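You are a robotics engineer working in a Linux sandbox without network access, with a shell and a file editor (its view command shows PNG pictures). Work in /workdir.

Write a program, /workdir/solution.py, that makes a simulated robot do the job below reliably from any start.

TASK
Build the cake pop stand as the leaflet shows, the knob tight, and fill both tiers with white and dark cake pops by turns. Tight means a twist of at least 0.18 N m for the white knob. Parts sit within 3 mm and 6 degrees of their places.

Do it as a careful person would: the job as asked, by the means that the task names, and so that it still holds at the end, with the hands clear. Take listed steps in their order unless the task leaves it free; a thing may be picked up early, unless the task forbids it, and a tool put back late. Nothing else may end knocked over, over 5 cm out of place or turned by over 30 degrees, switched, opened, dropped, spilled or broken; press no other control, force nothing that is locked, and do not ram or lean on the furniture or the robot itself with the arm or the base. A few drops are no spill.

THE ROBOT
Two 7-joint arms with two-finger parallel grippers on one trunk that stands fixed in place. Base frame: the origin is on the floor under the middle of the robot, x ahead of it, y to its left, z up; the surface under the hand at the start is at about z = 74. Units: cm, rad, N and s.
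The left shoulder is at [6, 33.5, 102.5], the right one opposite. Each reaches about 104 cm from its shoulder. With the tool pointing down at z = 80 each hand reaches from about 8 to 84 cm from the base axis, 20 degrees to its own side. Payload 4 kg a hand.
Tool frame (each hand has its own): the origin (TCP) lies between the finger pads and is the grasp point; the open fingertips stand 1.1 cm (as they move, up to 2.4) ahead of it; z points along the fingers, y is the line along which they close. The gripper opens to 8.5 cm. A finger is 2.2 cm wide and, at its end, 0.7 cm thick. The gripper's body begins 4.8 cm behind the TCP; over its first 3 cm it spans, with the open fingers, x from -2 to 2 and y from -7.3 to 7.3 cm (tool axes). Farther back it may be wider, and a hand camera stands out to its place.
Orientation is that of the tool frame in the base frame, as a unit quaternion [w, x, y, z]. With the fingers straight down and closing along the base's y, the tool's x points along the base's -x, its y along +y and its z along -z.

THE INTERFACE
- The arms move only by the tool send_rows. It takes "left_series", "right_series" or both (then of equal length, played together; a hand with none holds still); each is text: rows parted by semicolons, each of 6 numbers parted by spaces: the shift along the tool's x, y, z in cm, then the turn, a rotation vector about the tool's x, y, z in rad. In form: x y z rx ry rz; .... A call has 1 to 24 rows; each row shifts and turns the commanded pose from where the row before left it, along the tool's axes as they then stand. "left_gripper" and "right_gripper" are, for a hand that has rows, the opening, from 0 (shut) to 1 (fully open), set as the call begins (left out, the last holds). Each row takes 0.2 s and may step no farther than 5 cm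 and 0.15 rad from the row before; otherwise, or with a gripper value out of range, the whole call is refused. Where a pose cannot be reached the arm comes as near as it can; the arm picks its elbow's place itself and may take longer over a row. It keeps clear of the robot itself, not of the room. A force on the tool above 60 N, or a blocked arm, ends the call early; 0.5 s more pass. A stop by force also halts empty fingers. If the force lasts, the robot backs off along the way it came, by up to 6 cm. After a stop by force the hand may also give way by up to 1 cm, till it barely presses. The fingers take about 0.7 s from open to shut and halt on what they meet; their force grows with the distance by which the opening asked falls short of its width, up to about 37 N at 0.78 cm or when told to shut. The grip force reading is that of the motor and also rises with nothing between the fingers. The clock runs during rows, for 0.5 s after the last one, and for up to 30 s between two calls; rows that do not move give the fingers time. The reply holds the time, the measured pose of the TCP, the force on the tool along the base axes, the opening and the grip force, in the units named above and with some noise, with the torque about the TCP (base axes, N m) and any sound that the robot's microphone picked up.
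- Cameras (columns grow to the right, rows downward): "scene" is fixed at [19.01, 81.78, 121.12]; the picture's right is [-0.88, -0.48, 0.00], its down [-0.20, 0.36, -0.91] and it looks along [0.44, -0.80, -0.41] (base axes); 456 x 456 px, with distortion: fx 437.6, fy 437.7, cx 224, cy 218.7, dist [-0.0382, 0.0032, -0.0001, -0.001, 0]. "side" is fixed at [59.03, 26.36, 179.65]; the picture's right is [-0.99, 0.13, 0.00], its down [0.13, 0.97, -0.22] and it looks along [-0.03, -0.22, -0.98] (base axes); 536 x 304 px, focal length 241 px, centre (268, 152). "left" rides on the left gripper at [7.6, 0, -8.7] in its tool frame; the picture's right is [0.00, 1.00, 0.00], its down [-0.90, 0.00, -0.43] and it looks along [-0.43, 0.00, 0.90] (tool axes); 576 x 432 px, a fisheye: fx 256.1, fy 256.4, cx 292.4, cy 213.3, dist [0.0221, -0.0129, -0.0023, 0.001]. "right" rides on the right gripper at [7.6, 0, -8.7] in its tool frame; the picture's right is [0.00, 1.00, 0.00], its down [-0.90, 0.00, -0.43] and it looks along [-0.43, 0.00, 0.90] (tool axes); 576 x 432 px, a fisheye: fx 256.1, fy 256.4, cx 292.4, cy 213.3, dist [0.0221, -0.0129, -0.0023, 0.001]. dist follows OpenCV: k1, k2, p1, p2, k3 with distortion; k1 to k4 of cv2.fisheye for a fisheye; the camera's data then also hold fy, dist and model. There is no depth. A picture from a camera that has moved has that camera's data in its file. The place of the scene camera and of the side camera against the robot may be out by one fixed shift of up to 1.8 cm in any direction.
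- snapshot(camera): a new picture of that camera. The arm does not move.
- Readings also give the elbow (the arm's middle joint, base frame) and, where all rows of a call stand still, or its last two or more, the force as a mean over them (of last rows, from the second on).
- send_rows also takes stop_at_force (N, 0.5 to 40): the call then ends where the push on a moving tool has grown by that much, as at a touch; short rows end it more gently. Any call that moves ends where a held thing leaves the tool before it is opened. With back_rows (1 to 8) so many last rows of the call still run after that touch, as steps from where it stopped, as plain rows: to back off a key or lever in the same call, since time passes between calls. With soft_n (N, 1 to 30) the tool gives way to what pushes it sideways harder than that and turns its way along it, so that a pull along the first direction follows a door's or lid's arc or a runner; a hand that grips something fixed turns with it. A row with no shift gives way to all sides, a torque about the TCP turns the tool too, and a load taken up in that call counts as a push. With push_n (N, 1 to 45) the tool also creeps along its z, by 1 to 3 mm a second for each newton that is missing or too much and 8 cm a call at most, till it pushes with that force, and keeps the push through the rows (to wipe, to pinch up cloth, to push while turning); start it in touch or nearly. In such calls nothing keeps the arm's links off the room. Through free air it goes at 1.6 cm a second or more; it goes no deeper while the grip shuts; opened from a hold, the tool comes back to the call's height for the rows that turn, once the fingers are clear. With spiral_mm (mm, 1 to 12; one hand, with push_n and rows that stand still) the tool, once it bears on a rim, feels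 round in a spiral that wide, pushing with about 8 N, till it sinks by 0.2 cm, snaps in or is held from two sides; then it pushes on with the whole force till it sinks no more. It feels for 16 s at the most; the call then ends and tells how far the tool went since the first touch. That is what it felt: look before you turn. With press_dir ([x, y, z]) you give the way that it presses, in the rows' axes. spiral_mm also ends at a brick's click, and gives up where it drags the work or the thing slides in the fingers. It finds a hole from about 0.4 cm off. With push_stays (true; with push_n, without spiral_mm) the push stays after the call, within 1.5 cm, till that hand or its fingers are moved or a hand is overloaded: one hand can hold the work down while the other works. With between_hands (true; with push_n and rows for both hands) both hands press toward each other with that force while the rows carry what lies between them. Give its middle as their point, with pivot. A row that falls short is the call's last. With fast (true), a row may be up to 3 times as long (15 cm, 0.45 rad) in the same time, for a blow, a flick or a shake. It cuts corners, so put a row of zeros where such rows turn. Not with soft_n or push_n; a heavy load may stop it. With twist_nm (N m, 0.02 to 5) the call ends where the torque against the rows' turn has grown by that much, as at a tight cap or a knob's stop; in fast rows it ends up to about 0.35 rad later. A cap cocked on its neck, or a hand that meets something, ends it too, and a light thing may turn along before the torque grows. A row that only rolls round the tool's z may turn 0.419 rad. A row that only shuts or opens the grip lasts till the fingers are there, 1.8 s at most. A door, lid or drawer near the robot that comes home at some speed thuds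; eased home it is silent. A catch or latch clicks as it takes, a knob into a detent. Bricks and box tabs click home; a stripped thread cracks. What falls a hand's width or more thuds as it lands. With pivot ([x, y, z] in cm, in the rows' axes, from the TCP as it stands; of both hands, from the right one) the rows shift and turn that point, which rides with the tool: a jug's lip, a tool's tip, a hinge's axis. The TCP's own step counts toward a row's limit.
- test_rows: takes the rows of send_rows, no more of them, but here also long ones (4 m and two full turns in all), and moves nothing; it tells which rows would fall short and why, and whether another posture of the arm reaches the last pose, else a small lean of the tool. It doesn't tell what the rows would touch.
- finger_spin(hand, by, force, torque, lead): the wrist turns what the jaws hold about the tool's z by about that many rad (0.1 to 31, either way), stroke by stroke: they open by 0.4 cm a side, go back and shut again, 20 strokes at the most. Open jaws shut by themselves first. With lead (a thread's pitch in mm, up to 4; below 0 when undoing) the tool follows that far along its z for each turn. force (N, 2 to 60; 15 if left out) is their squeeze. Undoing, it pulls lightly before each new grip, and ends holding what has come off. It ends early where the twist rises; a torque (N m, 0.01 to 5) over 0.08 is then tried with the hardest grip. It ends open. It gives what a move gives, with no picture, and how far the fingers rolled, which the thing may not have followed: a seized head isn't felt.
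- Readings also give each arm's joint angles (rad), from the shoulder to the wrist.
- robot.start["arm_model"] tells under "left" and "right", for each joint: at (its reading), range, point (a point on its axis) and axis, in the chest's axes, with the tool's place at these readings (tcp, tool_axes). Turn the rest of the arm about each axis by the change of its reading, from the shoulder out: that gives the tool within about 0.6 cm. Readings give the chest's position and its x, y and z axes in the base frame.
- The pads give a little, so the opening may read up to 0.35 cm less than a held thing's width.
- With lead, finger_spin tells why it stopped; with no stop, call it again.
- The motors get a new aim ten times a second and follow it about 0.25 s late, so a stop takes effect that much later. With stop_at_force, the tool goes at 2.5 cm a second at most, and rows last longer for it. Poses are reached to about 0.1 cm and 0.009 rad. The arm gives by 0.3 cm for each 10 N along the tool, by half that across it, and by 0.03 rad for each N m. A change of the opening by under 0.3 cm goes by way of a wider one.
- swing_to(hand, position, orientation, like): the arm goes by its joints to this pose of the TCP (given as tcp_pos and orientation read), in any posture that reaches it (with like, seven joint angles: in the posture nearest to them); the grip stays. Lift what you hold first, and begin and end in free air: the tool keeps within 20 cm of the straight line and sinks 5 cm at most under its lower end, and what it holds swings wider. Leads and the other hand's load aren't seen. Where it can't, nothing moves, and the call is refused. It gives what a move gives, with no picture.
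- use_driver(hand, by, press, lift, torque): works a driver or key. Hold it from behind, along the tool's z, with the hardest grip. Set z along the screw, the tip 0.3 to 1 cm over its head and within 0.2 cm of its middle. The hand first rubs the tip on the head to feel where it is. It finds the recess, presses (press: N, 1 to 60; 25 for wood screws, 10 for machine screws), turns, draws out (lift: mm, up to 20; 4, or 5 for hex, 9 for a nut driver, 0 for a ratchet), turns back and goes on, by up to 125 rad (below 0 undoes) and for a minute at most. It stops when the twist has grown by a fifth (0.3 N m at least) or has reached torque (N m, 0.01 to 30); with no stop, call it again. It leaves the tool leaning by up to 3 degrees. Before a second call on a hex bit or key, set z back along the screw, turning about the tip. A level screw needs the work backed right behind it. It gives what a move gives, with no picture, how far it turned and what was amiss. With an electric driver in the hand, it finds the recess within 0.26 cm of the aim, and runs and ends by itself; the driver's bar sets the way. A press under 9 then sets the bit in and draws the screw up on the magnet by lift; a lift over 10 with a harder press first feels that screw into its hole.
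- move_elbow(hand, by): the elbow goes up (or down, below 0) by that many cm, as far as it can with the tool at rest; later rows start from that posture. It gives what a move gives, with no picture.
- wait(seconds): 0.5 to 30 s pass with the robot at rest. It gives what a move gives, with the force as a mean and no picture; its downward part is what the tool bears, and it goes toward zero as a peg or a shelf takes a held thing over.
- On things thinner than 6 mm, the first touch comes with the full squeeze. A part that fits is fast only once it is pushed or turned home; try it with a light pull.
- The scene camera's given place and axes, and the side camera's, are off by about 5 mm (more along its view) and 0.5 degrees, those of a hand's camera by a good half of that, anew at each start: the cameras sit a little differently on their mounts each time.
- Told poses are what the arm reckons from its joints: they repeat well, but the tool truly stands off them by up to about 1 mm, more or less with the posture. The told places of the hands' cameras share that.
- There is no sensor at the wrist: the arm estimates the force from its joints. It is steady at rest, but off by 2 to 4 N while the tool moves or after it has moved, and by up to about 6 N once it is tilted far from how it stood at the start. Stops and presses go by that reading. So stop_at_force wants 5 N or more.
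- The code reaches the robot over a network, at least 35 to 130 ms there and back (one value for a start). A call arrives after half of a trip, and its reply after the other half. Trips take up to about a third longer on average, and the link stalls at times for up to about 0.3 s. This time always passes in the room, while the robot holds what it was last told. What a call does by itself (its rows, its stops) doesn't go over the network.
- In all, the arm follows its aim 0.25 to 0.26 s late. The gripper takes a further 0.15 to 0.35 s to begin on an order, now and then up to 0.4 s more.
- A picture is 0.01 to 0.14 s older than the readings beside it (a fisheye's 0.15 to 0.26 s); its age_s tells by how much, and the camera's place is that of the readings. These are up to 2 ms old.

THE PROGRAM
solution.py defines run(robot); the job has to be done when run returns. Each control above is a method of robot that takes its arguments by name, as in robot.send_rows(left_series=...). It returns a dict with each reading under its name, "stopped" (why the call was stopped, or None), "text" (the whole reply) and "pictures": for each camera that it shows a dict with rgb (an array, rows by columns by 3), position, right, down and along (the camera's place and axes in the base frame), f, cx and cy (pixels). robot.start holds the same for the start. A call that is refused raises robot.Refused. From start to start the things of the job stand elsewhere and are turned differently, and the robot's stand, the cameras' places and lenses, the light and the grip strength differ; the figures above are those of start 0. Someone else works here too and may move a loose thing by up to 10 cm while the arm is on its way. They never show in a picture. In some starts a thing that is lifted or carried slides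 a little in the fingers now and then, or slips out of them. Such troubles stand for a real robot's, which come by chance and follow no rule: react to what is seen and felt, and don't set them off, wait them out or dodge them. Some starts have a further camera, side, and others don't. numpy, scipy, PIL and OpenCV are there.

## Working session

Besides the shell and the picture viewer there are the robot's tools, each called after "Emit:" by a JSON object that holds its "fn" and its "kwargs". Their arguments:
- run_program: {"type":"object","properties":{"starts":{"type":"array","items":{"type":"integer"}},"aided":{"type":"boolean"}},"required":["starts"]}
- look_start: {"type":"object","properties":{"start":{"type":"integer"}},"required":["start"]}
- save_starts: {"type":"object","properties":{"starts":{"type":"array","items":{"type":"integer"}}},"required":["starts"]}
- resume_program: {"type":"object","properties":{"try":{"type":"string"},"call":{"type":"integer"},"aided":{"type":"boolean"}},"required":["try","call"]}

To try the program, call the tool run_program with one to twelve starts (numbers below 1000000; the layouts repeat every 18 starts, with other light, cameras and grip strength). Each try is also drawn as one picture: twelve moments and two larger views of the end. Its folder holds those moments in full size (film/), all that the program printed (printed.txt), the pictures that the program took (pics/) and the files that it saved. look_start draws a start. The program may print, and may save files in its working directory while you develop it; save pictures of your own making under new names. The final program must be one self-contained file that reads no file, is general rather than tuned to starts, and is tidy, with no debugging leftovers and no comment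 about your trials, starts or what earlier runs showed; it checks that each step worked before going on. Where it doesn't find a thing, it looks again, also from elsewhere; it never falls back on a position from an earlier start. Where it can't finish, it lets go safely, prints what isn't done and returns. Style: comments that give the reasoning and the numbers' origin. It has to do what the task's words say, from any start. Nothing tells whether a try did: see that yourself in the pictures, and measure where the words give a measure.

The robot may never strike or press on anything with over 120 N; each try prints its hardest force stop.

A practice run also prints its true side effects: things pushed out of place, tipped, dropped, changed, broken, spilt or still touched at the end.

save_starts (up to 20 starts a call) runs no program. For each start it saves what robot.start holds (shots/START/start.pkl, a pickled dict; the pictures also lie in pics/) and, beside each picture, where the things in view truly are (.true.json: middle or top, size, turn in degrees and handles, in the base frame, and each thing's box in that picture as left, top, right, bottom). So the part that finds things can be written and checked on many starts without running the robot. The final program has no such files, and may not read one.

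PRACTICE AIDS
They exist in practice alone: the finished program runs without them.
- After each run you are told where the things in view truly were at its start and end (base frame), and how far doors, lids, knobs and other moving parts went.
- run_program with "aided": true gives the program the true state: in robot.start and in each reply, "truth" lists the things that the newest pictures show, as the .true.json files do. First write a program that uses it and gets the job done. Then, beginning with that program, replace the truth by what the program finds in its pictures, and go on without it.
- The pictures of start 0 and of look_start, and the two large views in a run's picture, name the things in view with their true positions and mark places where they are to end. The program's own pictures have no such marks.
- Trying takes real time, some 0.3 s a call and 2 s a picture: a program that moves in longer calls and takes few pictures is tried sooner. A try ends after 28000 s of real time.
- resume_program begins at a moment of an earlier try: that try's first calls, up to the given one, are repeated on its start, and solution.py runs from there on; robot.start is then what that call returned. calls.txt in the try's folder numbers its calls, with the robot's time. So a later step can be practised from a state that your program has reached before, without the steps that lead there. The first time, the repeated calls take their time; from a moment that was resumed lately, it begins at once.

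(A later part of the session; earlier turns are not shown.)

Emit:
{"fn": "run_program", "kwargs": {"starts": [100,101,102,103,104,105,106,107,108,109,110,111], "aided": true}}

```text
start 100: the program ran to its end; ended at 620 s after 288 calls; force stops 0; side effects: none; picture: runs/021_start100/film.png
truly, at the start (base frame, cm): round stand foot middle [60.5, 19.7, 80.7], turned -90.0 degrees; white column middle [53.0, 46.6, 76.4], turned 49.0 degrees; upper tier middle [61.7, 48.9, 76.6], turned -177.0 degrees; brass collar middle [75.2, 49.0, 74.6], turned -103.0 degrees; white cake pop middle [47.2, -1.6, 75.0], turned -142.0 degrees; dark cake pop middle [41.6, -11.6, 75.0], turned 6.0 degrees; white cake pop middle [55.3, -4.5, 80.0], turned -90.0 degrees; dark cake pop middle [62.4, 6.0, 80.0], turned -90.0 degrees; white cake pop middle [62.4, -0.9, 80.0], turned -90.0 degrees; dark cake pop middle [62.3, -15.0, 80.0], turned -90.0 degrees; white cake pop middle [62.4, -8.1, 80.0], turned -90.0 degrees; dark cake pop middle [69.3, -4.4, 80.0], turned -90.0 degrees; white cake pop middle [69.4, -11.5, 80.0], turned -90.0 degrees; dark cake pop middle [72.4, 6.0, 75.0], turned 28.0 degrees; white knob middle [64.9, 38.6, 75.9], turned -90.0 degrees; stand parts tray middle [58.8, 45.5, 74.5], turned -90.0 degrees
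truly, at the end (base frame, cm): round stand foot middle [60.4, 19.7, 80.7], turned -90.0 degrees; white column middle [60.4, 19.7, 78.8], turned 169.0 degrees; upper tier middle [60.5, 19.8, 83.0], turned -178.0 degrees; brass collar middle [75.2, 33.6, 75.0], turned -5.0 degrees; white cake pop middle [47.2, -1.6, 75.0], turned -142.0 degrees; dark cake pop middle [41.6, -11.6, 75.0], turned 6.0 degrees; white cake pop middle [55.3, -4.4, 80.0], turned -90.0 degrees; dark cake pop middle [55.2, 2.5, 80.0], turned -75.0 degrees; white cake pop middle [62.4, -0.9, 80.0], turned -90.0 degrees; dark cake pop middle [62.3, -15.1, 80.0], turned -90.0 degrees; white cake pop middle [62.4, -8.1, 80.0], turned -90.0 degrees; dark cake pop middle [69.3, -4.4, 80.0], turned -90.0 degrees; white cake pop middle [69.4, -11.5, 80.0], turned -90.0 degrees; dark cake pop middle [62.3, -7.4, 78.6], turned 179.0 degrees; white knob middle [44.1, 12.0, 75.5], turned -43.0 degrees; stand parts tray middle [58.8, 45.5, 74.5], turned -90.0 degrees
 93/26  Trouble: DEV let go of the collar at [63. 25. 92.].
152/44  Trouble: DEV let go of the pop at [ 58. -11.  87.].
289/97  Not done: the brass collar, the white knob, a dark cake pop in the tier, a white cake pop in the tier, a dark cake pop in the tier, a white cake pop in the tier, a dark cake pop in the foot, a white cake pop in the foot, a dark cake pop in the foot, a white cake pop in the foot, a dark cake pop in the foot, a white cake pop in the foot.

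start 101: the program ran to its end; ended at 1042 s after 497 calls; force stops 0; side effects: pp knob on the floor; picture: runs/021_start101/film.png
truly, at the start (base frame, cm): round stand foot middle [62.6, 11.2, 80.7], turned -95.0 degrees; white column middle [61.0, 29.0, 76.4], turned -80.0 degrees; upper tier middle [66.3, 39.9, 76.6], turned 78.0 degrees; brass collar middle [66.9, 30.1, 75.0], turned -80.0 degrees; white cake pop middle [45.1, -4.9, 75.0], turned 21.0 degrees; dark cake pop middle [58.3, -21.2, 77.8], turned -63.0 degrees; white cake pop middle [60.3, -14.6, 80.0], turned -90.0 degrees; dark cake pop middle [67.4, -4.0, 80.0], turned -90.0 degrees; white cake pop middle [67.4, -10.9, 80.0], turned -90.0 degrees; dark cake pop middle [67.3, -25.1, 80.0], turned -90.0 degrees; white cake pop middle [67.4, -18.1, 80.0], turned -90.0 degrees; dark cake pop middle [74.3, -14.4, 80.0], turned -90.0 degrees; white cake pop middle [84.0, -19.0, 75.0], turned 179.0 degrees; dark cake pop middle [74.3, -7.4, 80.0], turned -90.0 degrees; white knob middle [72.8, 31.2, 75.9], turned -80.0 degrees; drying block middle [67.4, -14.5, 75.8], turned -90.0 degrees
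truly, at the end (base frame, cm): round stand foot middle [62.7, 11.1, 80.7], turned -95.0 degrees; white column middle [62.8, 11.1, 78.8], turned -135.0 degrees; upper tier middle [62.7, 11.2, 83.0], turned 174.0 degrees; brass collar middle [62.7, 11.2, 85.8], turned 174.0 degrees; white cake pop middle [45.1, -4.9, 75.0], turned 21.0 degrees; dark cake pop middle [58.3, -21.2, 77.8], turned -63.0 degrees; white cake pop middle [60.3, -14.6, 80.0], turned -90.0 degrees; dark cake pop middle [67.4, -4.0, 80.0], turned -90.0 degrees; white cake pop middle [67.4, -10.9, 80.0], turned -90.0 degrees; dark cake pop middle [67.3, -25.1, 80.0], turned -90.0 degrees; white cake pop middle [67.4, -18.1, 80.0], turned -90.0 degrees; dark cake pop middle [74.3, -14.4, 80.0], turned -90.0 degrees; white cake pop middle [84.0, -19.0, 75.0], turned 179.0 degrees; dark cake pop middle [74.3, -7.4, 80.0], turned -90.0 degrees; white knob middle [39.9, 52.0, 1.4], turned 91.0 degrees; stand parts tray middle [65.7, 37.0, 74.5], turned -80.0 degrees
V let go of the collar at [63. 11. 92.].
155/49  Trouble: DEV let go of the knob at [73. 31. 80.].
201/65  Trouble: the white knob did not stay where it was put.
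265/84  Trouble: the right arm fell short.
300/97  Trouble: the right arm fell short.
331/109 Trouble: the white knob has left the left hand.
439/135 Trouble: -0.011825037707390662 is not a number from 0 to 1.
498/159 Not done: the white knob, a dark cake pop in the tier, a white cake pop in the tier, a dark cake pop in the tier, a white cake pop in the tier, a dark cake pop in the foot, a white cake pop in the foot, a dark cake pop in the foot, a white cake pop in the foot, a dark cake pop in the foot, a white cake pop in the foot.

start 102: the program ran to its end; ended at 1448 s after 659 calls; force stops 0; side effects: none; picture: runs/021_start102/film.png
truly, at the start (base frame, cm): round stand foot middle [59.5, 16.5, 80.7], turned -87.0 degrees; white column middle [69.8, 36.6, 76.4], turned -84.0 degrees; upper tier middle [58.8, 46.0, 76.6], turned -163.0 degrees; brass collar middle [68.5, 43.6, 75.0], turned -2.0 degrees; white cake pop middle [51.1, -3.2, 75.0], turned 5.0 degrees; dark cake pop middle [55.3, -16.4, 80.0], turned -90.0 degrees; white cake pop middle [55.3, -9.6, 80.0], turned -90.0 degrees; dark cake pop middle [62.4, 1.0, 80.0], turned -90.0 degrees; white cake pop middle [62.4, -5.9, 80.0], turned -90.0 degrees; dark cake pop middle [62.3, -20.1, 80.0], turned -90.0 degrees; white cake pop middle [62.4, -13.1, 80.0], turned -90.0 degrees; dark cake pop middle [81.3, -11.7, 75.0], turned -108.0 degrees; white cake pop middle [77.7, -22.5, 75.0], turned 180.0 degrees; dark cake pop middle [69.3, -2.5, 80.0], turned -90.0 degrees; white knob middle [75.0, 40.4, 75.5], turned 9.0 degrees; drying block middle [62.4, -9.5, 75.8], turned -90.0 degrees
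truly, at the end (base frame, cm): round stand foot middle [59.7, 16.6, 80.7], turned -88.0 degrees; white column middle [59.8, 16.6, 78.8], turned -162.0 degrees; upper tier middle [59.8, 16.6, 83.0], turned -178.0 degrees; brass collar middle [59.8, 16.5, 85.8], turned -31.0 degrees; white cake pop middle [53.1, 19.9, 80.3], turned 9.0 degrees; dark cake pop middle [53.4, 12.7, 80.3], turned 17.0 degrees; white cake pop middle [62.5, 14.3, 86.7], turned -30.0 degrees; dark cake pop middle [62.2, 19.2, 86.7], turned 45.0 degrees; white cake pop middle [66.4, 20.8, 80.3], turned -135.0 degrees; dark cake pop middle [57.4, 14.1, 86.7], turned 15.0 degrees; white cake pop middle [57.2, 19.4, 86.7], turned 0.0 degrees; dark cake pop middle [59.3, 24.0, 80.3], turned -11.0 degrees; white cake pop middle [59.8, 9.1, 80.3], turned -157.0 degrees; dark cake pop middle [66.5, 13.3, 80.3], turned -105.0 degrees; white knob middle [59.7, 16.6, 87.9], turned -26.0 degrees; stand parts tray middle [62.4, 40.0, 74.5], turned -90.0 degrees
 51/15  Trouble: DEV let go of the column at [61. 18. 92.].
132/38  Trouble: DEV let go of the tier at [59. 46. 91.].
308/69  The knob bears a twist of about 0.32 N m.
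377/82  Trouble: DEV let go of the pop at [56. -3. 92.].
660/158 The stand is built and filled.

start 103: the program ran to its end; ended at 1370 s after 634 calls; force stops 0; side effects: none; picture: runs/021_start103/film.png
truly, at the start (base frame, cm): round stand foot middle [62.0, 21.1, 80.7], turned -90.0 degrees; white column middle [44.9, 35.9, 76.0], turned 64.0 degrees; upper tier middle [66.2, 52.3, 76.6], turned -149.0 degrees; brass collar middle [63.4, 40.4, 75.0], turned 88.0 degrees; white cake pop middle [60.5, 2.6, 80.0], turned -90.0 degrees; dark cake pop middle [58.5, -9.5, 77.9], turned -61.0 degrees; white cake pop middle [60.3, -4.5, 80.0], turned -90.0 degrees; dark cake pop middle [67.4, 6.0, 80.0], turned -90.0 degrees; white cake pop middle [67.4, -0.9, 80.0], turned -90.0 degrees; dark cake pop middle [67.3, -15.0, 80.0], turned -90.0 degrees; white cake pop middle [67.4, -8.1, 80.0], turned -90.0 degrees; dark cake pop middle [83.1, -6.3, 75.0], turned 95.0 degrees; white cake pop middle [83.2, -17.4, 75.0], turned 101.0 degrees; dark cake pop middle [74.3, 2.6, 80.0], turned -90.0 degrees; white knob middle [74.6, 40.6, 75.9], turned -164.0 degrees; stand parts tray middle [66.1, 46.6, 74.5], turned -89.0 degrees
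truly, at the end (base frame, cm): round stand foot middle [61.9, 21.6, 80.7], turned -90.0 degrees; white column middle [61.9, 21.6, 78.8], turned 79.0 degrees; upper tier middle [61.9, 21.6, 83.0], turned -179.0 degrees; brass collar middle [61.9, 21.6, 85.8], turned 120.0 degrees; white cake pop middle [65.0, 18.9, 86.7], turned -75.0 degrees; dark cake pop middle [62.2, 29.3, 80.3], turned 168.0 degrees; white cake pop middle [59.4, 23.9, 86.7], turned -31.0 degrees; dark cake pop middle [64.7, 24.6, 86.7], turned 15.0 degrees; white cake pop middle [68.3, 25.6, 80.3], turned -121.0 degrees; dark cake pop middle [68.9, 17.9, 80.3], turned 15.0 degrees; white cake pop middle [62.1, 14.2, 80.3], turned 9.0 degrees; dark cake pop middle [55.5, 17.8, 80.3], turned 144.0 degrees; white cake pop middle [55.5, 25.2, 80.3], turned 40.0 degrees; dark cake pop middle [59.3, 19.1, 86.7], turned 45.0 degrees; white knob middle [61.9, 21.6, 87.9], turned -93.0 degrees; churn bridge middle [58.1, -71.5, 79.3], turned -90.0 degrees
114/31  Trouble: DEV let go of the knob at [63. 23. 92.].
265/55  The knob bears a twist of about 0.25 N m.
399/82  Trouble: DEV let go of the pop at [67. -4. 94.].
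635/147 The stand is built and filled.

start 104: the program ran to its end; ended at 1814 s after 878 calls; force stops 0; side effects: none; picture: runs/021_start104/film.png
truly, at the start (base frame, cm): round stand foot middle [54.5, 5.8, 80.7], turned -90.0 degrees; white column middle [54.4, 25.3, 76.4], turned 81.0 degrees; upper tier middle [65.7, 36.2, 76.6], turned -14.0 degrees; brass collar middle [62.4, 25.1, 75.0], turned -84.0 degrees; white cake pop middle [47.2, -11.2, 75.0], turned -157.0 degrees; dark cake pop middle [43.3, -31.9, 75.0], turned -118.0 degrees; white cake pop middle [46.3, -19.5, 75.0], turned 7.0 degrees; dark cake pop middle [62.4, -9.0, 80.0], turned -90.0 degrees; white cake pop middle [62.4, -15.9, 80.0], turned -90.0 degrees; dark cake pop middle [62.4, -30.1, 80.0], turned -90.0 degrees; white cake pop middle [62.4, -23.1, 80.0], turned -90.0 degrees; dark cake pop middle [69.3, -19.4, 80.0], turned -90.0 degrees; white cake pop middle [69.4, -26.5, 80.0], turned -90.0 degrees; dark cake pop middle [73.1, -14.8, 75.0], turned 171.0 degrees; white knob middle [68.3, 25.7, 75.9], turned -84.0 degrees; drying block middle [62.4, -19.5, 75.8], turned -90.0 degrees
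truly, at the end (base frame, cm): round stand foot middle [54.8, 6.0, 80.7], turned -91.0 degrees; white column middle [54.9, 6.0, 78.8], turned 99.0 degrees; upper tier middle [54.9, 5.9, 83.0], turned -1.0 degrees; brass collar middle [54.8, 5.9, 85.8], turned -127.0 degrees; white cake pop middle [61.5, 9.7, 80.3], turned -25.0 degrees; dark cake pop middle [54.9, 13.7, 80.3], turned -26.0 degrees; white cake pop middle [54.7, -1.4, 80.3], turned -157.0 degrees; dark cake pop middle [57.8, 8.8, 86.7], turned -150.0 degrees; white cake pop middle [48.5, 9.8, 80.3], turned -148.0 degrees; dark cake pop middle [61.6, 2.2, 80.3], turned 5.0 degrees; white cake pop middle [57.4, 3.1, 86.7], turned -75.0 degrees; dark cake pop middle [52.4, 3.5, 86.7], turned -135.0 degrees; white cake pop middle [52.2, 8.6, 86.7], turned -45.0 degrees; dark cake pop middle [48.2, 2.1, 80.3], turned 160.0 degrees; white knob middle [54.8, 6.0, 87.9], turned -177.0 degrees; stand parts tray middle [61.7, 32.1, 74.5], turned -84.0 degrees
 41/14  Trouble: the white column is not where it was.
 82/28  Trouble: DEV let go of the column at [56. 22. 92.].
184/57  Trouble: DEV let go of the collar at [59. 17. 92.].
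410/86  The knob bears a twist of about 0.19 N m.
427/88  Trouble: DEV let go of the pop at [58. -1. 92.].
474/106 Trouble: there is no free way for the right hand.
529/126 Trouble: DEV let go of the pop at [ 61. -22.  92.].
879/217 The stand is built and filled.

start 105: the program ran to its end; ended at 1716 s after 807 calls; force stops 0; side effects: none; picture: runs/021_start105/film.png
truly, at the start (base frame, cm): round stand foot middle [54.9, 1.3, 80.7], turned -92.0 degrees; white column middle [48.4, 28.6, 76.0], turned -68.0 degrees; upper tier middle [60.0, 30.2, 76.6], turned -88.0 degrees; brass collar middle [40.4, 16.8, 74.6], turned 107.0 degrees; white cake pop middle [55.5, -17.4, 80.0], turned -90.0 degrees; dark cake pop middle [52.1, -36.2, 75.0], turned 11.0 degrees; white cake pop middle [46.7, -23.1, 75.0], turned 111.0 degrees; dark cake pop middle [62.4, -14.0, 80.0], turned -90.0 degrees; white cake pop middle [62.4, -20.9, 80.0], turned -90.0 degrees; dark cake pop middle [62.3, -35.0, 80.0], turned -90.0 degrees; white cake pop middle [62.4, -28.1, 80.0], turned -90.0 degrees; dark cake pop middle [69.3, -24.4, 80.0], turned -90.0 degrees; white cake pop middle [69.4, -31.4, 80.0], turned -90.0 degrees; dark cake pop middle [72.3, -14.2, 75.0], turned 17.0 degrees; white knob middle [67.8, 18.3, 75.9], turned -99.0 degrees; drying block middle [62.4, -24.5, 75.8], turned -90.0 degrees
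truly, at the end (base frame, cm): round stand foot middle [53.9, 0.9, 80.7], turned -100.0 degrees; white column middle [53.9, 0.9, 78.8], turned 120.0 degrees; upper tier middle [53.9, 0.9, 83.0], turned -9.0 degrees; brass collar middle [53.9, 0.9, 85.8], turned -119.0 degrees; white cake pop middle [56.2, -2.3, 86.7], turned -120.0 degrees; dark cake pop middle [59.8, -4.1, 80.3], turned -158.0 degrees; white cake pop middle [47.9, 5.7, 80.3], turned 27.0 degrees; dark cake pop middle [46.8, -1.4, 80.3], turned 38.0 degrees; white cake pop middle [51.9, 3.9, 86.7], turned -45.0 degrees; dark cake pop middle [50.6, -1.6, 86.7], turned 15.0 degrees; white cake pop middle [61.0, 3.3, 80.3], turned -135.0 degrees; dark cake pop middle [57.2, 3.2, 86.7], turned -30.0 degrees; white cake pop middle [52.6, -6.3, 80.3], turned -75.0 degrees; dark cake pop middle [55.3, 8.2, 80.3], turned 158.0 degrees; white knob middle [53.9, 0.9, 87.9], turned -88.0 degrees; stand parts tray middle [60.1, 26.0, 74.5], turned -88.0 degrees
 49/15  Trouble: DEV let go of the column at [53. 10. 92.].
129/38  Trouble: DEV let go of the tier at [59. 25. 92.].
212/62  Trouble: DEV let go of the collar at [46. 10. 91.].
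295/85  Trouble: DEV let go of the knob at [ 45. -12.  91.].
440/105 The knob bears a twist of about 0.24 N m.
458/108 Trouble: the foot is not where it was.
518/129 Trouble: DEV let go of the pop at [57.  3. 85.].
808/206 The stand is built and filled.

start 106: the program ran to its end; ended at 1847 s after 908 calls; force stops 0; side effects: none; picture: runs/021_start106/film.png
truly, at the start (base frame, cm): round stand foot middle [56.7, 6.0, 80.7], turned -91.0 degrees; white column middle [50.3, 21.7, 76.0], turned 171.0 degrees; upper tier middle [58.7, 35.8, 76.6], turned 87.0 degrees; brass collar middle [41.1, 31.3, 74.6], turned 113.0 degrees; white cake pop middle [50.5, -11.5, 75.0], turned 12.0 degrees; dark cake pop middle [50.3, -34.8, 75.0], turned 55.0 degrees; white cake pop middle [46.8, -22.8, 75.0], turned 13.0 degrees; dark cake pop middle [62.4, -9.0, 80.0], turned -90.0 degrees; white cake pop middle [62.4, -15.9, 80.0], turned -90.0 degrees; dark cake pop middle [62.3, -30.0, 80.0], turned -90.0 degrees; white cake pop middle [62.4, -23.1, 80.0], turned -90.0 degrees; dark cake pop middle [69.3, -19.4, 80.0], turned -90.0 degrees; white cake pop middle [77.8, -21.2, 75.0], turned -141.0 degrees; dark cake pop middle [71.3, -6.7, 75.0], turned -11.0 degrees; white knob middle [67.7, 24.9, 75.9], turned 29.0 degrees; drying block middle [62.4, -19.5, 75.8], turned -90.0 degrees
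truly, at the end (base frame, cm): round stand foot middle [58.8, 5.2, 80.7], turned -111.0 degrees; white column middle [58.8, 5.3, 78.8], turned 2.0 degrees; upper tier middle [58.8, 5.2, 83.0], turned 69.0 degrees; brass collar middle [58.9, 5.2, 85.8], turned 2.0 degrees; white cake pop middle [53.9, 11.2, 80.3], turned 85.0 degrees; dark cake pop middle [61.6, 12.2, 80.3], turned -68.0 degrees; white cake pop middle [57.2, 8.4, 86.7], turned 115.0 degrees; dark cake pop middle [62.4, 6.8, 86.7], turned -15.0 degrees; white cake pop middle [66.6, 6.4, 80.3], turned 140.0 degrees; dark cake pop middle [55.4, 4.0, 86.7], turned 45.0 degrees; white cake pop middle [60.5, 1.5, 86.7], turned 118.0 degrees; dark cake pop middle [63.9, -0.7, 80.3], turned -91.0 degrees; white cake pop middle [56.0, -1.7, 80.3], turned -156.0 degrees; dark cake pop middle [51.1, 3.8, 80.3], turned 176.0 degrees; white knob middle [58.8, 5.2, 87.9], turned -137.0 degrees; stand parts tray middle [62.4, 30.0, 74.5], turned -90.0 degrees
117/31  Trouble: DEV let go of the knob at [67. 24. 92.].
245/51  Trouble: the knob is no longer between the fingers.
407/65  The knob bears a twist of about 0.22 N m.
471/77  Trouble: DEV let go of the pop at [ 62. -16.  93.].
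520/95  Trouble: DEV let go of the pop at [54.  4. 92.].
909/201 The stand is built and filled.

start 107: the program ran to its end; ended at 513 s after 228 calls; force stops 0; side effects: none; picture: runs/021_start107/film.png
truly, at the start (base frame, cm): round stand foot middle [61.7, 16.5, 80.7], turned -88.0 degrees; white column middle [86.5, 40.1, 76.0], turned 108.0 degrees; upper tier middle [71.1, 41.2, 76.6], turned -3.0 degrees; brass collar middle [59.7, 45.2, 75.0], turned -175.0 degrees; white cake pop middle [60.5, -2.4, 80.0], turned -90.0 degrees; dark cake pop middle [45.7, -12.7, 75.0], turned -11.0 degrees; white cake pop middle [53.1, -8.1, 75.0], turned 171.0 degrees; dark cake pop middle [67.4, 1.0, 80.0], turned -90.0 degrees; white cake pop middle [67.4, -5.9, 80.0], turned -90.0 degrees; dark cake pop middle [67.3, -20.1, 80.0], turned -90.0 degrees; white cake pop middle [67.4, -13.1, 80.0], turned -90.0 degrees; dark cake pop middle [74.3, -9.4, 80.0], turned -90.0 degrees; white cake pop middle [81.4, -16.7, 75.0], turned 2.0 degrees; dark cake pop middle [74.9, 4.0, 75.0], turned 98.0 degrees; white knob middle [73.4, 33.0, 75.9], turned -90.0 degrees; drying block middle [67.4, -9.5, 75.8], turned -90.0 degrees
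truly, at the end (base frame, cm): round stand foot middle [61.7, 16.5, 80.7], turned -88.0 degrees; white column middle [96.3, 40.9, 76.0], turned 107.0 degrees; upper tier middle [71.1, 41.2, 76.6], turned -3.0 degrees; brass collar middle [59.7, 45.2, 75.0], turned -175.0 degrees; white cake pop middle [60.5, -2.4, 80.0], turned -90.0 degrees; dark cake pop middle [45.7, -12.7, 75.0], turned -11.0 degrees; white cake pop middle [53.1, -8.1, 75.0], turned 171.0 degrees; dark cake pop middle [60.4, -16.5, 80.0], turned -16.0 degrees; white cake pop middle [67.4, -5.9, 80.0], turned -90.0 degrees; dark cake pop middle [67.3, -20.1, 80.0], turned -90.0 degrees; white cake pop middle [67.4, -13.1, 80.0], turned -90.0 degrees; dark cake pop middle [74.3, -9.4, 80.0], turned -90.0 degrees; white cake pop middle [81.4, -16.7, 75.0], turned 2.0 degrees; dark cake pop middle [60.5, -9.5, 80.0], turned 7.0 degrees; white knob middle [73.4, 33.0, 75.9], turned -90.0 degrees; churn bridge middle [58.1, -76.5, 79.3], turned -90.0 degrees
 41/14  Trouble: the white column is not where it was.
229/84  Not done: the white column, the upper tier, the brass collar, the white knob, a dark cake pop in the foot, a white cake pop in the foot, a dark cake pop in the foot, a white cake pop in the foot, a dark cake pop in the foot, a white cake pop in the foot.

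start 108: the program ran to its end; ended at 1656 s after 797 calls; force stops 0; side effects: none; picture: runs/021_start108/film.png
truly, at the start (base frame, cm): round stand foot middle [58.6, 5.0, 80.7], turned -91.0 degrees; white column middle [56.4, 23.0, 76.4], turned -90.0 degrees; upper tier middle [62.4, 34.2, 76.6], turned -90.0 degrees; brass collar middle [65.6, 45.8, 74.6], turned -89.0 degrees; white cake pop middle [44.7, -20.4, 75.0], turned 180.0 degrees; dark cake pop middle [50.9, -24.6, 75.0], turned -15.0 degrees; white cake pop middle [55.3, -19.5, 80.0], turned -90.0 degrees; dark cake pop middle [62.4, -9.0, 80.0], turned -90.0 degrees; white cake pop middle [62.4, -15.9, 80.0], turned -90.0 degrees; dark cake pop middle [62.3, -30.0, 80.0], turned -90.0 degrees; white cake pop middle [62.4, -23.1, 80.0], turned -90.0 degrees; dark cake pop middle [69.3, -19.4, 80.0], turned -90.0 degrees; white cake pop middle [83.1, -18.4, 75.0], turned -18.0 degrees; dark cake pop middle [69.3, -12.4, 80.0], turned -90.0 degrees; white knob middle [68.4, 23.0, 75.9], turned -90.0 degrees; stand parts tray middle [62.4, 30.0, 74.5], turned -90.0 degrees
truly, at the end (base frame, cm): round stand foot middle [57.7, 4.4, 80.7], turned -100.0 degrees; white column middle [57.7, 4.5, 78.8], turned -56.0 degrees; upper tier middle [57.8, 4.4, 83.0], turned 171.0 degrees; white cake pop middle [64.6, 7.0, 80.3], turned -40.0 degrees; dark cake pop middle [50.6, 1.9, 80.3], turned 85.0 degrees; white cake pop middle [55.6, 7.5, 86.7], turned -45.0 degrees; dark cake pop middle [60.9, 6.8, 86.7], turned 0.0 degrees; white cake pop middle [51.7, 9.5, 80.3], turned -119.0 degrees; dark cake pop middle [54.4, 2.3, 86.7], turned 163.0 degrees; white cake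 pop middle [60.0, 1.0, 86.7], turned 74.0 degrees; dark cake pop middle [59.0, 11.7, 80.3], turned -179.0 degrees; white cake pop middle [56.3, -2.9, 80.3], turned 172.0 degrees; dark cake pop middle [63.3, -0.6, 80.3], turned -60.0 degrees; white knob middle [57.7, 4.4, 87.9], turned 158.0 degrees; stand parts tray middle [62.4, 30.0, 74.5], turned -90.0 degrees
 70/20  Trouble: DEV let go of the tier at [59.  5. 89.].
148/43  Trouble: DEV let go of the knob at [59.  5. 89.].
274/57  Trouble: the knob is no longer between the fingers.
395/71  The knob bears a twist of about 0.25 N m.
459/83  Trouble: DEV let go of the pop at [ 62. -16.  93.].
530/106 Trouble: DEV let go of the pop at [55. -5. 92.].
798/178 The stand is built and filled.

start 109: the program ran to its end; ended at 1679 s after 796 calls; force stops 0; side effects: none; picture: runs/021_start109/film.png
truly, at the start (base frame, cm): round stand foot middle [63.5, 10.8, 80.7], turned -92.0 degrees; white column middle [54.7, 33.2, 76.0], turned 39.0 degrees; upper tier middle [71.9, 36.8, 76.6], turned -180.0 degrees; brass collar middle [61.3, 41.7, 75.0], turned -118.0 degrees; white cake pop middle [60.5, -7.4, 80.0], turned -90.0 degrees; dark cake pop middle [60.3, -21.4, 80.0], turned -90.0 degrees; white cake pop middle [47.0, -5.8, 75.0], turned -7.0 degrees; dark cake pop middle [67.4, -4.1, 80.0], turned -90.0 degrees; white cake pop middle [67.4, -10.9, 80.0], turned -90.0 degrees; dark cake pop middle [67.3, -25.0, 80.0], turned -90.0 degrees; white cake pop middle [67.4, -18.1, 80.0], turned -90.0 degrees; dark cake pop middle [85.1, -15.4, 75.0], turned 82.0 degrees; white cake pop middle [87.7, -22.1, 75.0], turned 95.0 degrees; dark cake pop middle [74.3, -7.4, 80.0], turned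 -90.0 degrees; white knob middle [75.2, 28.2, 75.9], turned -90.0 degrees; drying block middle [67.4, -14.5, 75.8], turned -90.0 degrees
truly, at the end (base frame, cm): round stand foot middle [63.2, 10.9, 80.7], turned -95.0 degrees; white column middle [63.3, 10.9, 78.8], turned -177.0 degrees; upper tier middle [63.2, 10.9, 83.0], turned -95.0 degrees; brass collar middle [63.3, 10.8, 85.8], turned 172.0 degrees; white cake pop middle [62.6, 3.5, 80.3], turned -98.0 degrees; dark cake pop middle [63.9, 18.3, 80.3], turned 98.0 degrees; white cake pop middle [60.8, 13.5, 86.7], turned -116.0 degrees; dark cake pop middle [66.4, 13.5, 86.7], turned -15.0 degrees; white cake pop middle [65.7, 8.3, 86.7], turned -106.0 degrees; dark cake pop middle [60.3, 8.7, 86.7], turned 45.0 degrees; white cake pop middle [70.4, 14.3, 80.3], turned -139.0 degrees; dark cake pop middle [56.4, 7.4, 80.3], turned 145.0 degrees; white cake pop middle [57.2, 15.3, 80.3], turned 98.0 degrees; dark cake pop middle [69.4, 6.8, 80.3], turned -75.0 degrees; white knob middle [63.2, 10.9, 87.9], turned -123.0 degrees
 71/20  Trouble: DEV let go of the tier at [63. 11. 89.].
128/38  Trouble: DEV let go of the collar at [62. 29. 92.].
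189/57  Trouble: DEV let go of the knob at [75. 28. 87.].
356/85  The knob bears a twist of about 0.25 N m.
396/92  Trouble: DEV let go of the pop at [61. -5. 92.].
545/132 Trouble: DEV let go of the pop at [ 60. -22.  87.].
797/201 The stand is built and filled.

start 110: the program ran to its end; ended at 1639 s after 734 calls; force stops 0; side effects: none; picture: runs/021_start110/film.png
truly, at the start (base frame, cm): round stand foot middle [64.1, 10.4, 80.7], turned -81.0 degrees; white column middle [69.2, 28.5, 76.4], turned -108.0 degrees; upper tier middle [66.3, 40.9, 76.6], turned -2.0 degrees; brass collar middle [54.7, 27.6, 74.6], turned 8.0 degrees; white cake pop middle [61.5, 2.2, 77.6], turned 155.0 degrees; dark cake pop middle [53.1, -31.3, 75.0], turned -157.0 degrees; white cake pop middle [58.4, -17.1, 77.9], turned 8.0 degrees; dark cake pop middle [67.4, -4.0, 80.0], turned -90.0 degrees; white cake pop middle [67.4, -10.9, 80.0], turned -90.0 degrees; dark cake pop middle [67.3, -25.0, 80.0], turned -90.0 degrees; white cake pop middle [67.4, -18.1, 80.0], turned -90.0 degrees; dark cake pop middle [81.4, -13.8, 75.0], turned 45.0 degrees; white cake pop middle [74.4, -21.5, 80.0], turned -90.0 degrees; dark cake pop middle [74.3, -7.4, 80.0], turned -90.0 degrees; white knob middle [74.5, 28.0, 75.9], turned -90.0 degrees; stand parts tray middle [68.5, 35.0, 74.5], turned -90.0 degrees
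truly, at the end (base frame, cm): round stand foot middle [63.9, 10.3, 80.7], turned -80.0 degrees; white column middle [63.9, 10.2, 78.8], turned 138.0 degrees; upper tier middle [63.9, 10.2, 83.0], turned 9.0 degrees; brass collar middle [63.9, 10.2, 85.8], turned -105.0 degrees; white cake pop middle [67.2, 7.7, 86.7], turned 168.0 degrees; dark cake pop middle [62.5, 17.6, 80.3], turned -11.0 degrees; white cake pop middle [56.6, 12.8, 80.3], turned -19.0 degrees; dark cake pop middle [66.3, 13.0, 86.7], turned -39.0 degrees; white cake pop middle [70.0, 15.1, 80.3], turned -135.0 degrees; dark cake pop middle [61.8, 7.4, 86.7], turned 1.0 degrees; white cake pop middle [61.0, 12.7, 86.7], turned 0.0 degrees; dark cake pop middle [58.3, 5.3, 80.3], turned 109.0 degrees; white cake pop middle [65.6, 2.7, 80.3], turned 46.0 degrees; dark cake pop middle [71.2, 7.6, 80.3], turned -74.0 degrees; white knob middle [63.9, 10.3, 87.9], turned -172.0 degrees; stand parts tray middle [68.5, 35.0, 74.5], turned -90.0 degrees
solution.py:2616: RuntimeWarning: invalid value encountered in arcsin
  print(move.thing.kind, move.thing.origin.round(1), '->', move.goal.origin.round(1), move.arm.side, 'pitch %.0f yaw %.0f style %d cost %.1f' % (np.degrees(np.arctan2(u[0], u[2])), np.degrees(np.arcsin(u[1])), move.dbg[1], move.cost))
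 69/19  Trouble: DEV let go of the column at [68. 23. 92.].
216/57  Trouble: DEV let go of the knob at [65. 12. 92.].
324/71  The knob bears a twist of about 0.25 N m.
366/78  Trouble: DEV let go of the pop at [64.  2. 97.].
593/134 Trouble: the dark cake pop did not stay where it was put.
735/180 The stand is built and filled.

start 111: the program ran to its end; ended at 1720 s after 832 calls; force stops 0; side effects: none; picture: runs/021_start111/film.png
truly, at the start (base frame, cm): round stand foot middle [58.8, -5.8, 80.7], turned -92.0 degrees; white column middle [49.8, 11.1, 76.0], turned -118.0 degrees; upper tier middle [59.7, 23.0, 76.6], turned 118.0 degrees; brass collar middle [70.4, 29.7, 75.0], turned -130.0 degrees; white cake pop middle [48.6, -23.4, 75.0], turned 153.0 degrees; dark cake pop middle [40.3, -32.2, 75.0], turned 10.0 degrees; white cake pop middle [46.9, -31.1, 75.0], turned -72.0 degrees; dark cake pop middle [62.4, -19.0, 80.0], turned -90.0 degrees; white cake pop middle [62.5, -25.9, 80.0], turned -90.0 degrees; dark cake pop middle [62.3, -40.0, 80.0], turned -90.0 degrees; white cake pop middle [62.4, -33.1, 80.0], turned -90.0 degrees; dark cake pop middle [69.3, -29.4, 80.0], turned -90.0 degrees; white cake pop middle [69.4, -36.5, 80.0], turned -90.0 degrees; dark cake pop middle [69.3, -22.4, 80.0], turned -90.0 degrees; white knob middle [68.4, 13.0, 75.9], turned -90.0 degrees; drying block middle [62.4, -29.5, 75.8], turned -90.0 degrees
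truly, at the end (base frame, cm): round stand foot middle [57.3, -6.1, 80.7], turned -103.0 degrees; white column middle [57.4, -6.2, 78.8], turned -92.0 degrees; upper tier middle [57.3, -6.2, 83.0], turned 75.0 degrees; brass collar middle [57.3, -6.1, 85.8], turned -3.0 degrees; white cake pop middle [55.8, -13.9, 80.3], turned 113.0 degrees; dark cake pop middle [50.0, -8.5, 80.3], turned 92.0 degrees; white cake pop middle [51.7, -0.8, 80.3], turned 55.0 degrees; dark cake pop middle [60.8, -4.1, 86.7], turned 165.0 degrees; white cake pop middle [55.5, -3.1, 86.7], turned 30.0 degrees; dark cake pop middle [62.8, -11.2, 80.3], turned 180.0 degrees; white cake pop middle [59.3, -9.5, 86.7], turned -91.0 degrees; dark cake pop middle [54.2, -7.8, 86.7], turned -135.0 degrees; white cake pop middle [64.7, -3.7, 80.3], turned 120.0 degrees; dark cake pop middle [58.9, 1.2, 80.3], turned 120.0 degrees; white knob middle [57.3, -6.1, 87.9], turned -15.0 degrees; drying block middle [62.4, -29.5, 75.8], turned -90.0 degrees
 49/15  Trouble: DEV let go of the column at [59. -5. 91.].
116/35  Trouble: DEV let go of the collar at [61. -0. 92.].
194/58  Trouble: DEV let go of the knob at [59. -6. 92.].
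401/82  The knob bears a twist of about 0.15 N m.
418/85  Trouble: the foot is not where it was.
523/116 Trouble: DEV let go of the pop at [54. -8. 91.].
715/164 Trouble: DEV let go of the pop at [ 43. -16.  86.].
833/205 The stand is built and filled.
```

```bash
cd /workdir && export OMP_NUM_THREADS=1 && python3 t_wr.py 021_start10{2,3,4,5,6,8,9} 021_start11{0,1} 2>&1 | cut -c1-250; python3 t_knob.py 021_start10{2,3,4,5,6,8,9} 021_start11{0,1} 2>&1 | cut -c1-300; cat t_wr.py t_knob.py
```

```text
021_start102 [33.7 34.  34.3 33.6 33.4 34.1 33.6 33.5] [2.84 2.84 2.84 2.84 2.84 2.84 2.84 2.84] ['fingers rolled: 11.327', 'strokes: 6', 'stopped: the twist at the wrist rose to the torque asked for']
021_start103 [28.1 27.6 27.4 27.9 28.  27.7 28.5 27.5] [2.89 2.83 2.83 2.83 2.83 2.83 2.83 2.83] ['fingers rolled: 11.327', 'strokes: 6', 'stopped: the twist at the wrist rose to the torque asked for']
021_start104 [24.6 25.4 24.5 24.4 24.5 24.8 25.4 24.4] [2.88 2.88 2.88 2.88 2.88 2.88 2.88 2.88] ['fingers rolled: 6.929', 'strokes: 7']
021_start105 [40.4 40.4 40.4 40.9 41.1 40.8 40.9 40.1] [2.87 2.84 2.84 2.84 2.84 2.84 2.84 2.84] ['fingers rolled: 11.397', 'strokes: 7', 'stopped: the twist at the wrist rose to the torque asked for']
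021_start106 [41.3 40.4 41.  40.2 40.4 38.9 24.2  1.2] [2.84 2.84 2.84 2.87 2.84 2.84 2.67 2.11] ['fingers rolled: 11.327', 'strokes: 6', 'stopped: the twist at the wrist rose to the torque asked for']
021_start108 [33.3 33.4 33.4 32.  30.4 30.7 36.2 28.2] [2.85 2.85 2.85 2.85 2.85 2.85 2.85 2.56] ['fingers rolled: 2.129', 'strokes: 4', 'stopped: the twist at the wrist rose to the torque asked for']
021_start109 [38.6 36.7 37.5 37.2 37.5 37.2 38.  36.9] [2.83 2.83 2.89 2.89 2.89 2.89 2.89 2.89] ['fingers rolled: 11.327', 'strokes: 6', 'stopped: the twist at the wrist rose to the torque asked for']
021_start110 [29.1 28.7 28.7 28.8 29.2 28.6 28.6 29.2] [2.84 2.84 2.84 2.84 2.84 2.84 2.84 2.84] ['fingers rolled: 1.972', 'strokes: 4', 'stopped: the twist at the wrist rose to the torque asked for']
021_start111 [41.8 41.6 41.7 40.5 41.2 40.1 41.2 39.6] [2.85 2.85 2.88 2.88 2.85 2.88 2.88 2.88] ['fingers rolled: 11.327', 'strokes: 6', 'stopped: the twist at the wrist rose to the torque asked for']
02 grip 38 S 246:2175 281:2177 282:2178 283:2179 288:2180 295:2181 302:2182 310:2183 478:2182
03 grip 28 S 203:2170 238:2174 239:2175 241:2176 248:2177 259:2178
04 grip 25 
05 grip 42 S 364:2175 399:2183 400:2184 408:2185 414:2186 415:2185 416:2186 419:2185 420:2186 426:2187 436:2188
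06 grip 43 S 186:2174 221:2180 222:2181 223:2182 228:2183 234:2182 235:2183 236:2182 237:2183 238:2182 S 289:2181 324:2182 325:2183 331:2184 345:2185 355:2186 369:2187 383:2188 395:2189
08 grip 0 
09 grip 39 S 294:2174 329:2176 330:2180 332:2181 340:2182 351:2183 358:2184 639:2183
10 grip 0 
11 grip 43 S 283:2174 318:2179 319:2183 326:2184 334:2185 335:2184 339:2185 341:2186 342:2185 348:2186 349:2185 350:2186 352:2185 354:2186 359:2187 360:2186 361:2187 362:2186 364:2187 373:2188 375:2187 376:2188 377:2187
import pickle,sys,numpy as np
np.set_printoptions(precision=2,suppress=True,linewidth=200)
from scipy.spatial.transform import Rotation
for run in sys.argv[1:]:
    L=pickle.load(open(f'runs/{run}/log.pkl','rb')); on=False; G=[];W=[]; sp=[]
    for i,(n,k,r) in enumerate(L):
        if not isinstance(r,dict): continue
        h=k.get('hand') or ('left' if 'left_series' in k else 'right')
        if n=='finger_spin': on=True; sp=[l for l in r['text'].split('\n') if not l.startswith(('left','right','t:','chest'))]; 
        if n=='snapshot' and on: break
        if on and k.get(h+'_series','').startswith('0.00000 0.00000 0.00000 0.00000 0.00000 0.30000') and r[h+'_grip_width']<3.3: G.append(r[h+'_grasp_force']); W.append(r[h+'_grip_width'])
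    print(run,np.array(G[:8]),np.array(W[:8]),sp)
"""True knob angle from engagement, after each call of the tightening."""
import pickle,sys,numpy as np
for run in sys.argv[1:]:
    L=pickle.load(open(f'runs/{run}/log.pkl','rb')); cur={}; y0=None; out=[]; last=None; grip=0
    for i,(n,k,r) in enumerate(L):
        if not isinstance(r,dict): continue
        if y0 is None and 'pivot' in k and 'knob' in cur: y0=cur['knob']-cur['foot']; i0=i
        for t in r.get('truth') or []:
            for key in('knob','foot'):
                if key in t['name']: cur[key]=t['yaw']
        if y0 is not None:
            h=k.get('hand') or ('left' if 'left_series' in k else 'right')
            if r.get(h+'_grip_width',0)>2 and k.get(h+'_gripper')==0: grip=max(grip,r[h+'_grasp_force'])
            a=(y0-(cur['knob']-cur['foot'])+180)%360-180
            if n=='finger_spin' and r['stopped']: out.append('S')
            if 'S' in out and a!=last: out.append('%d:%d'%(i,2160+a)); last=a
    print(run[-2:],'grip %.0f'%grip,' '.join(out[:24]))
```

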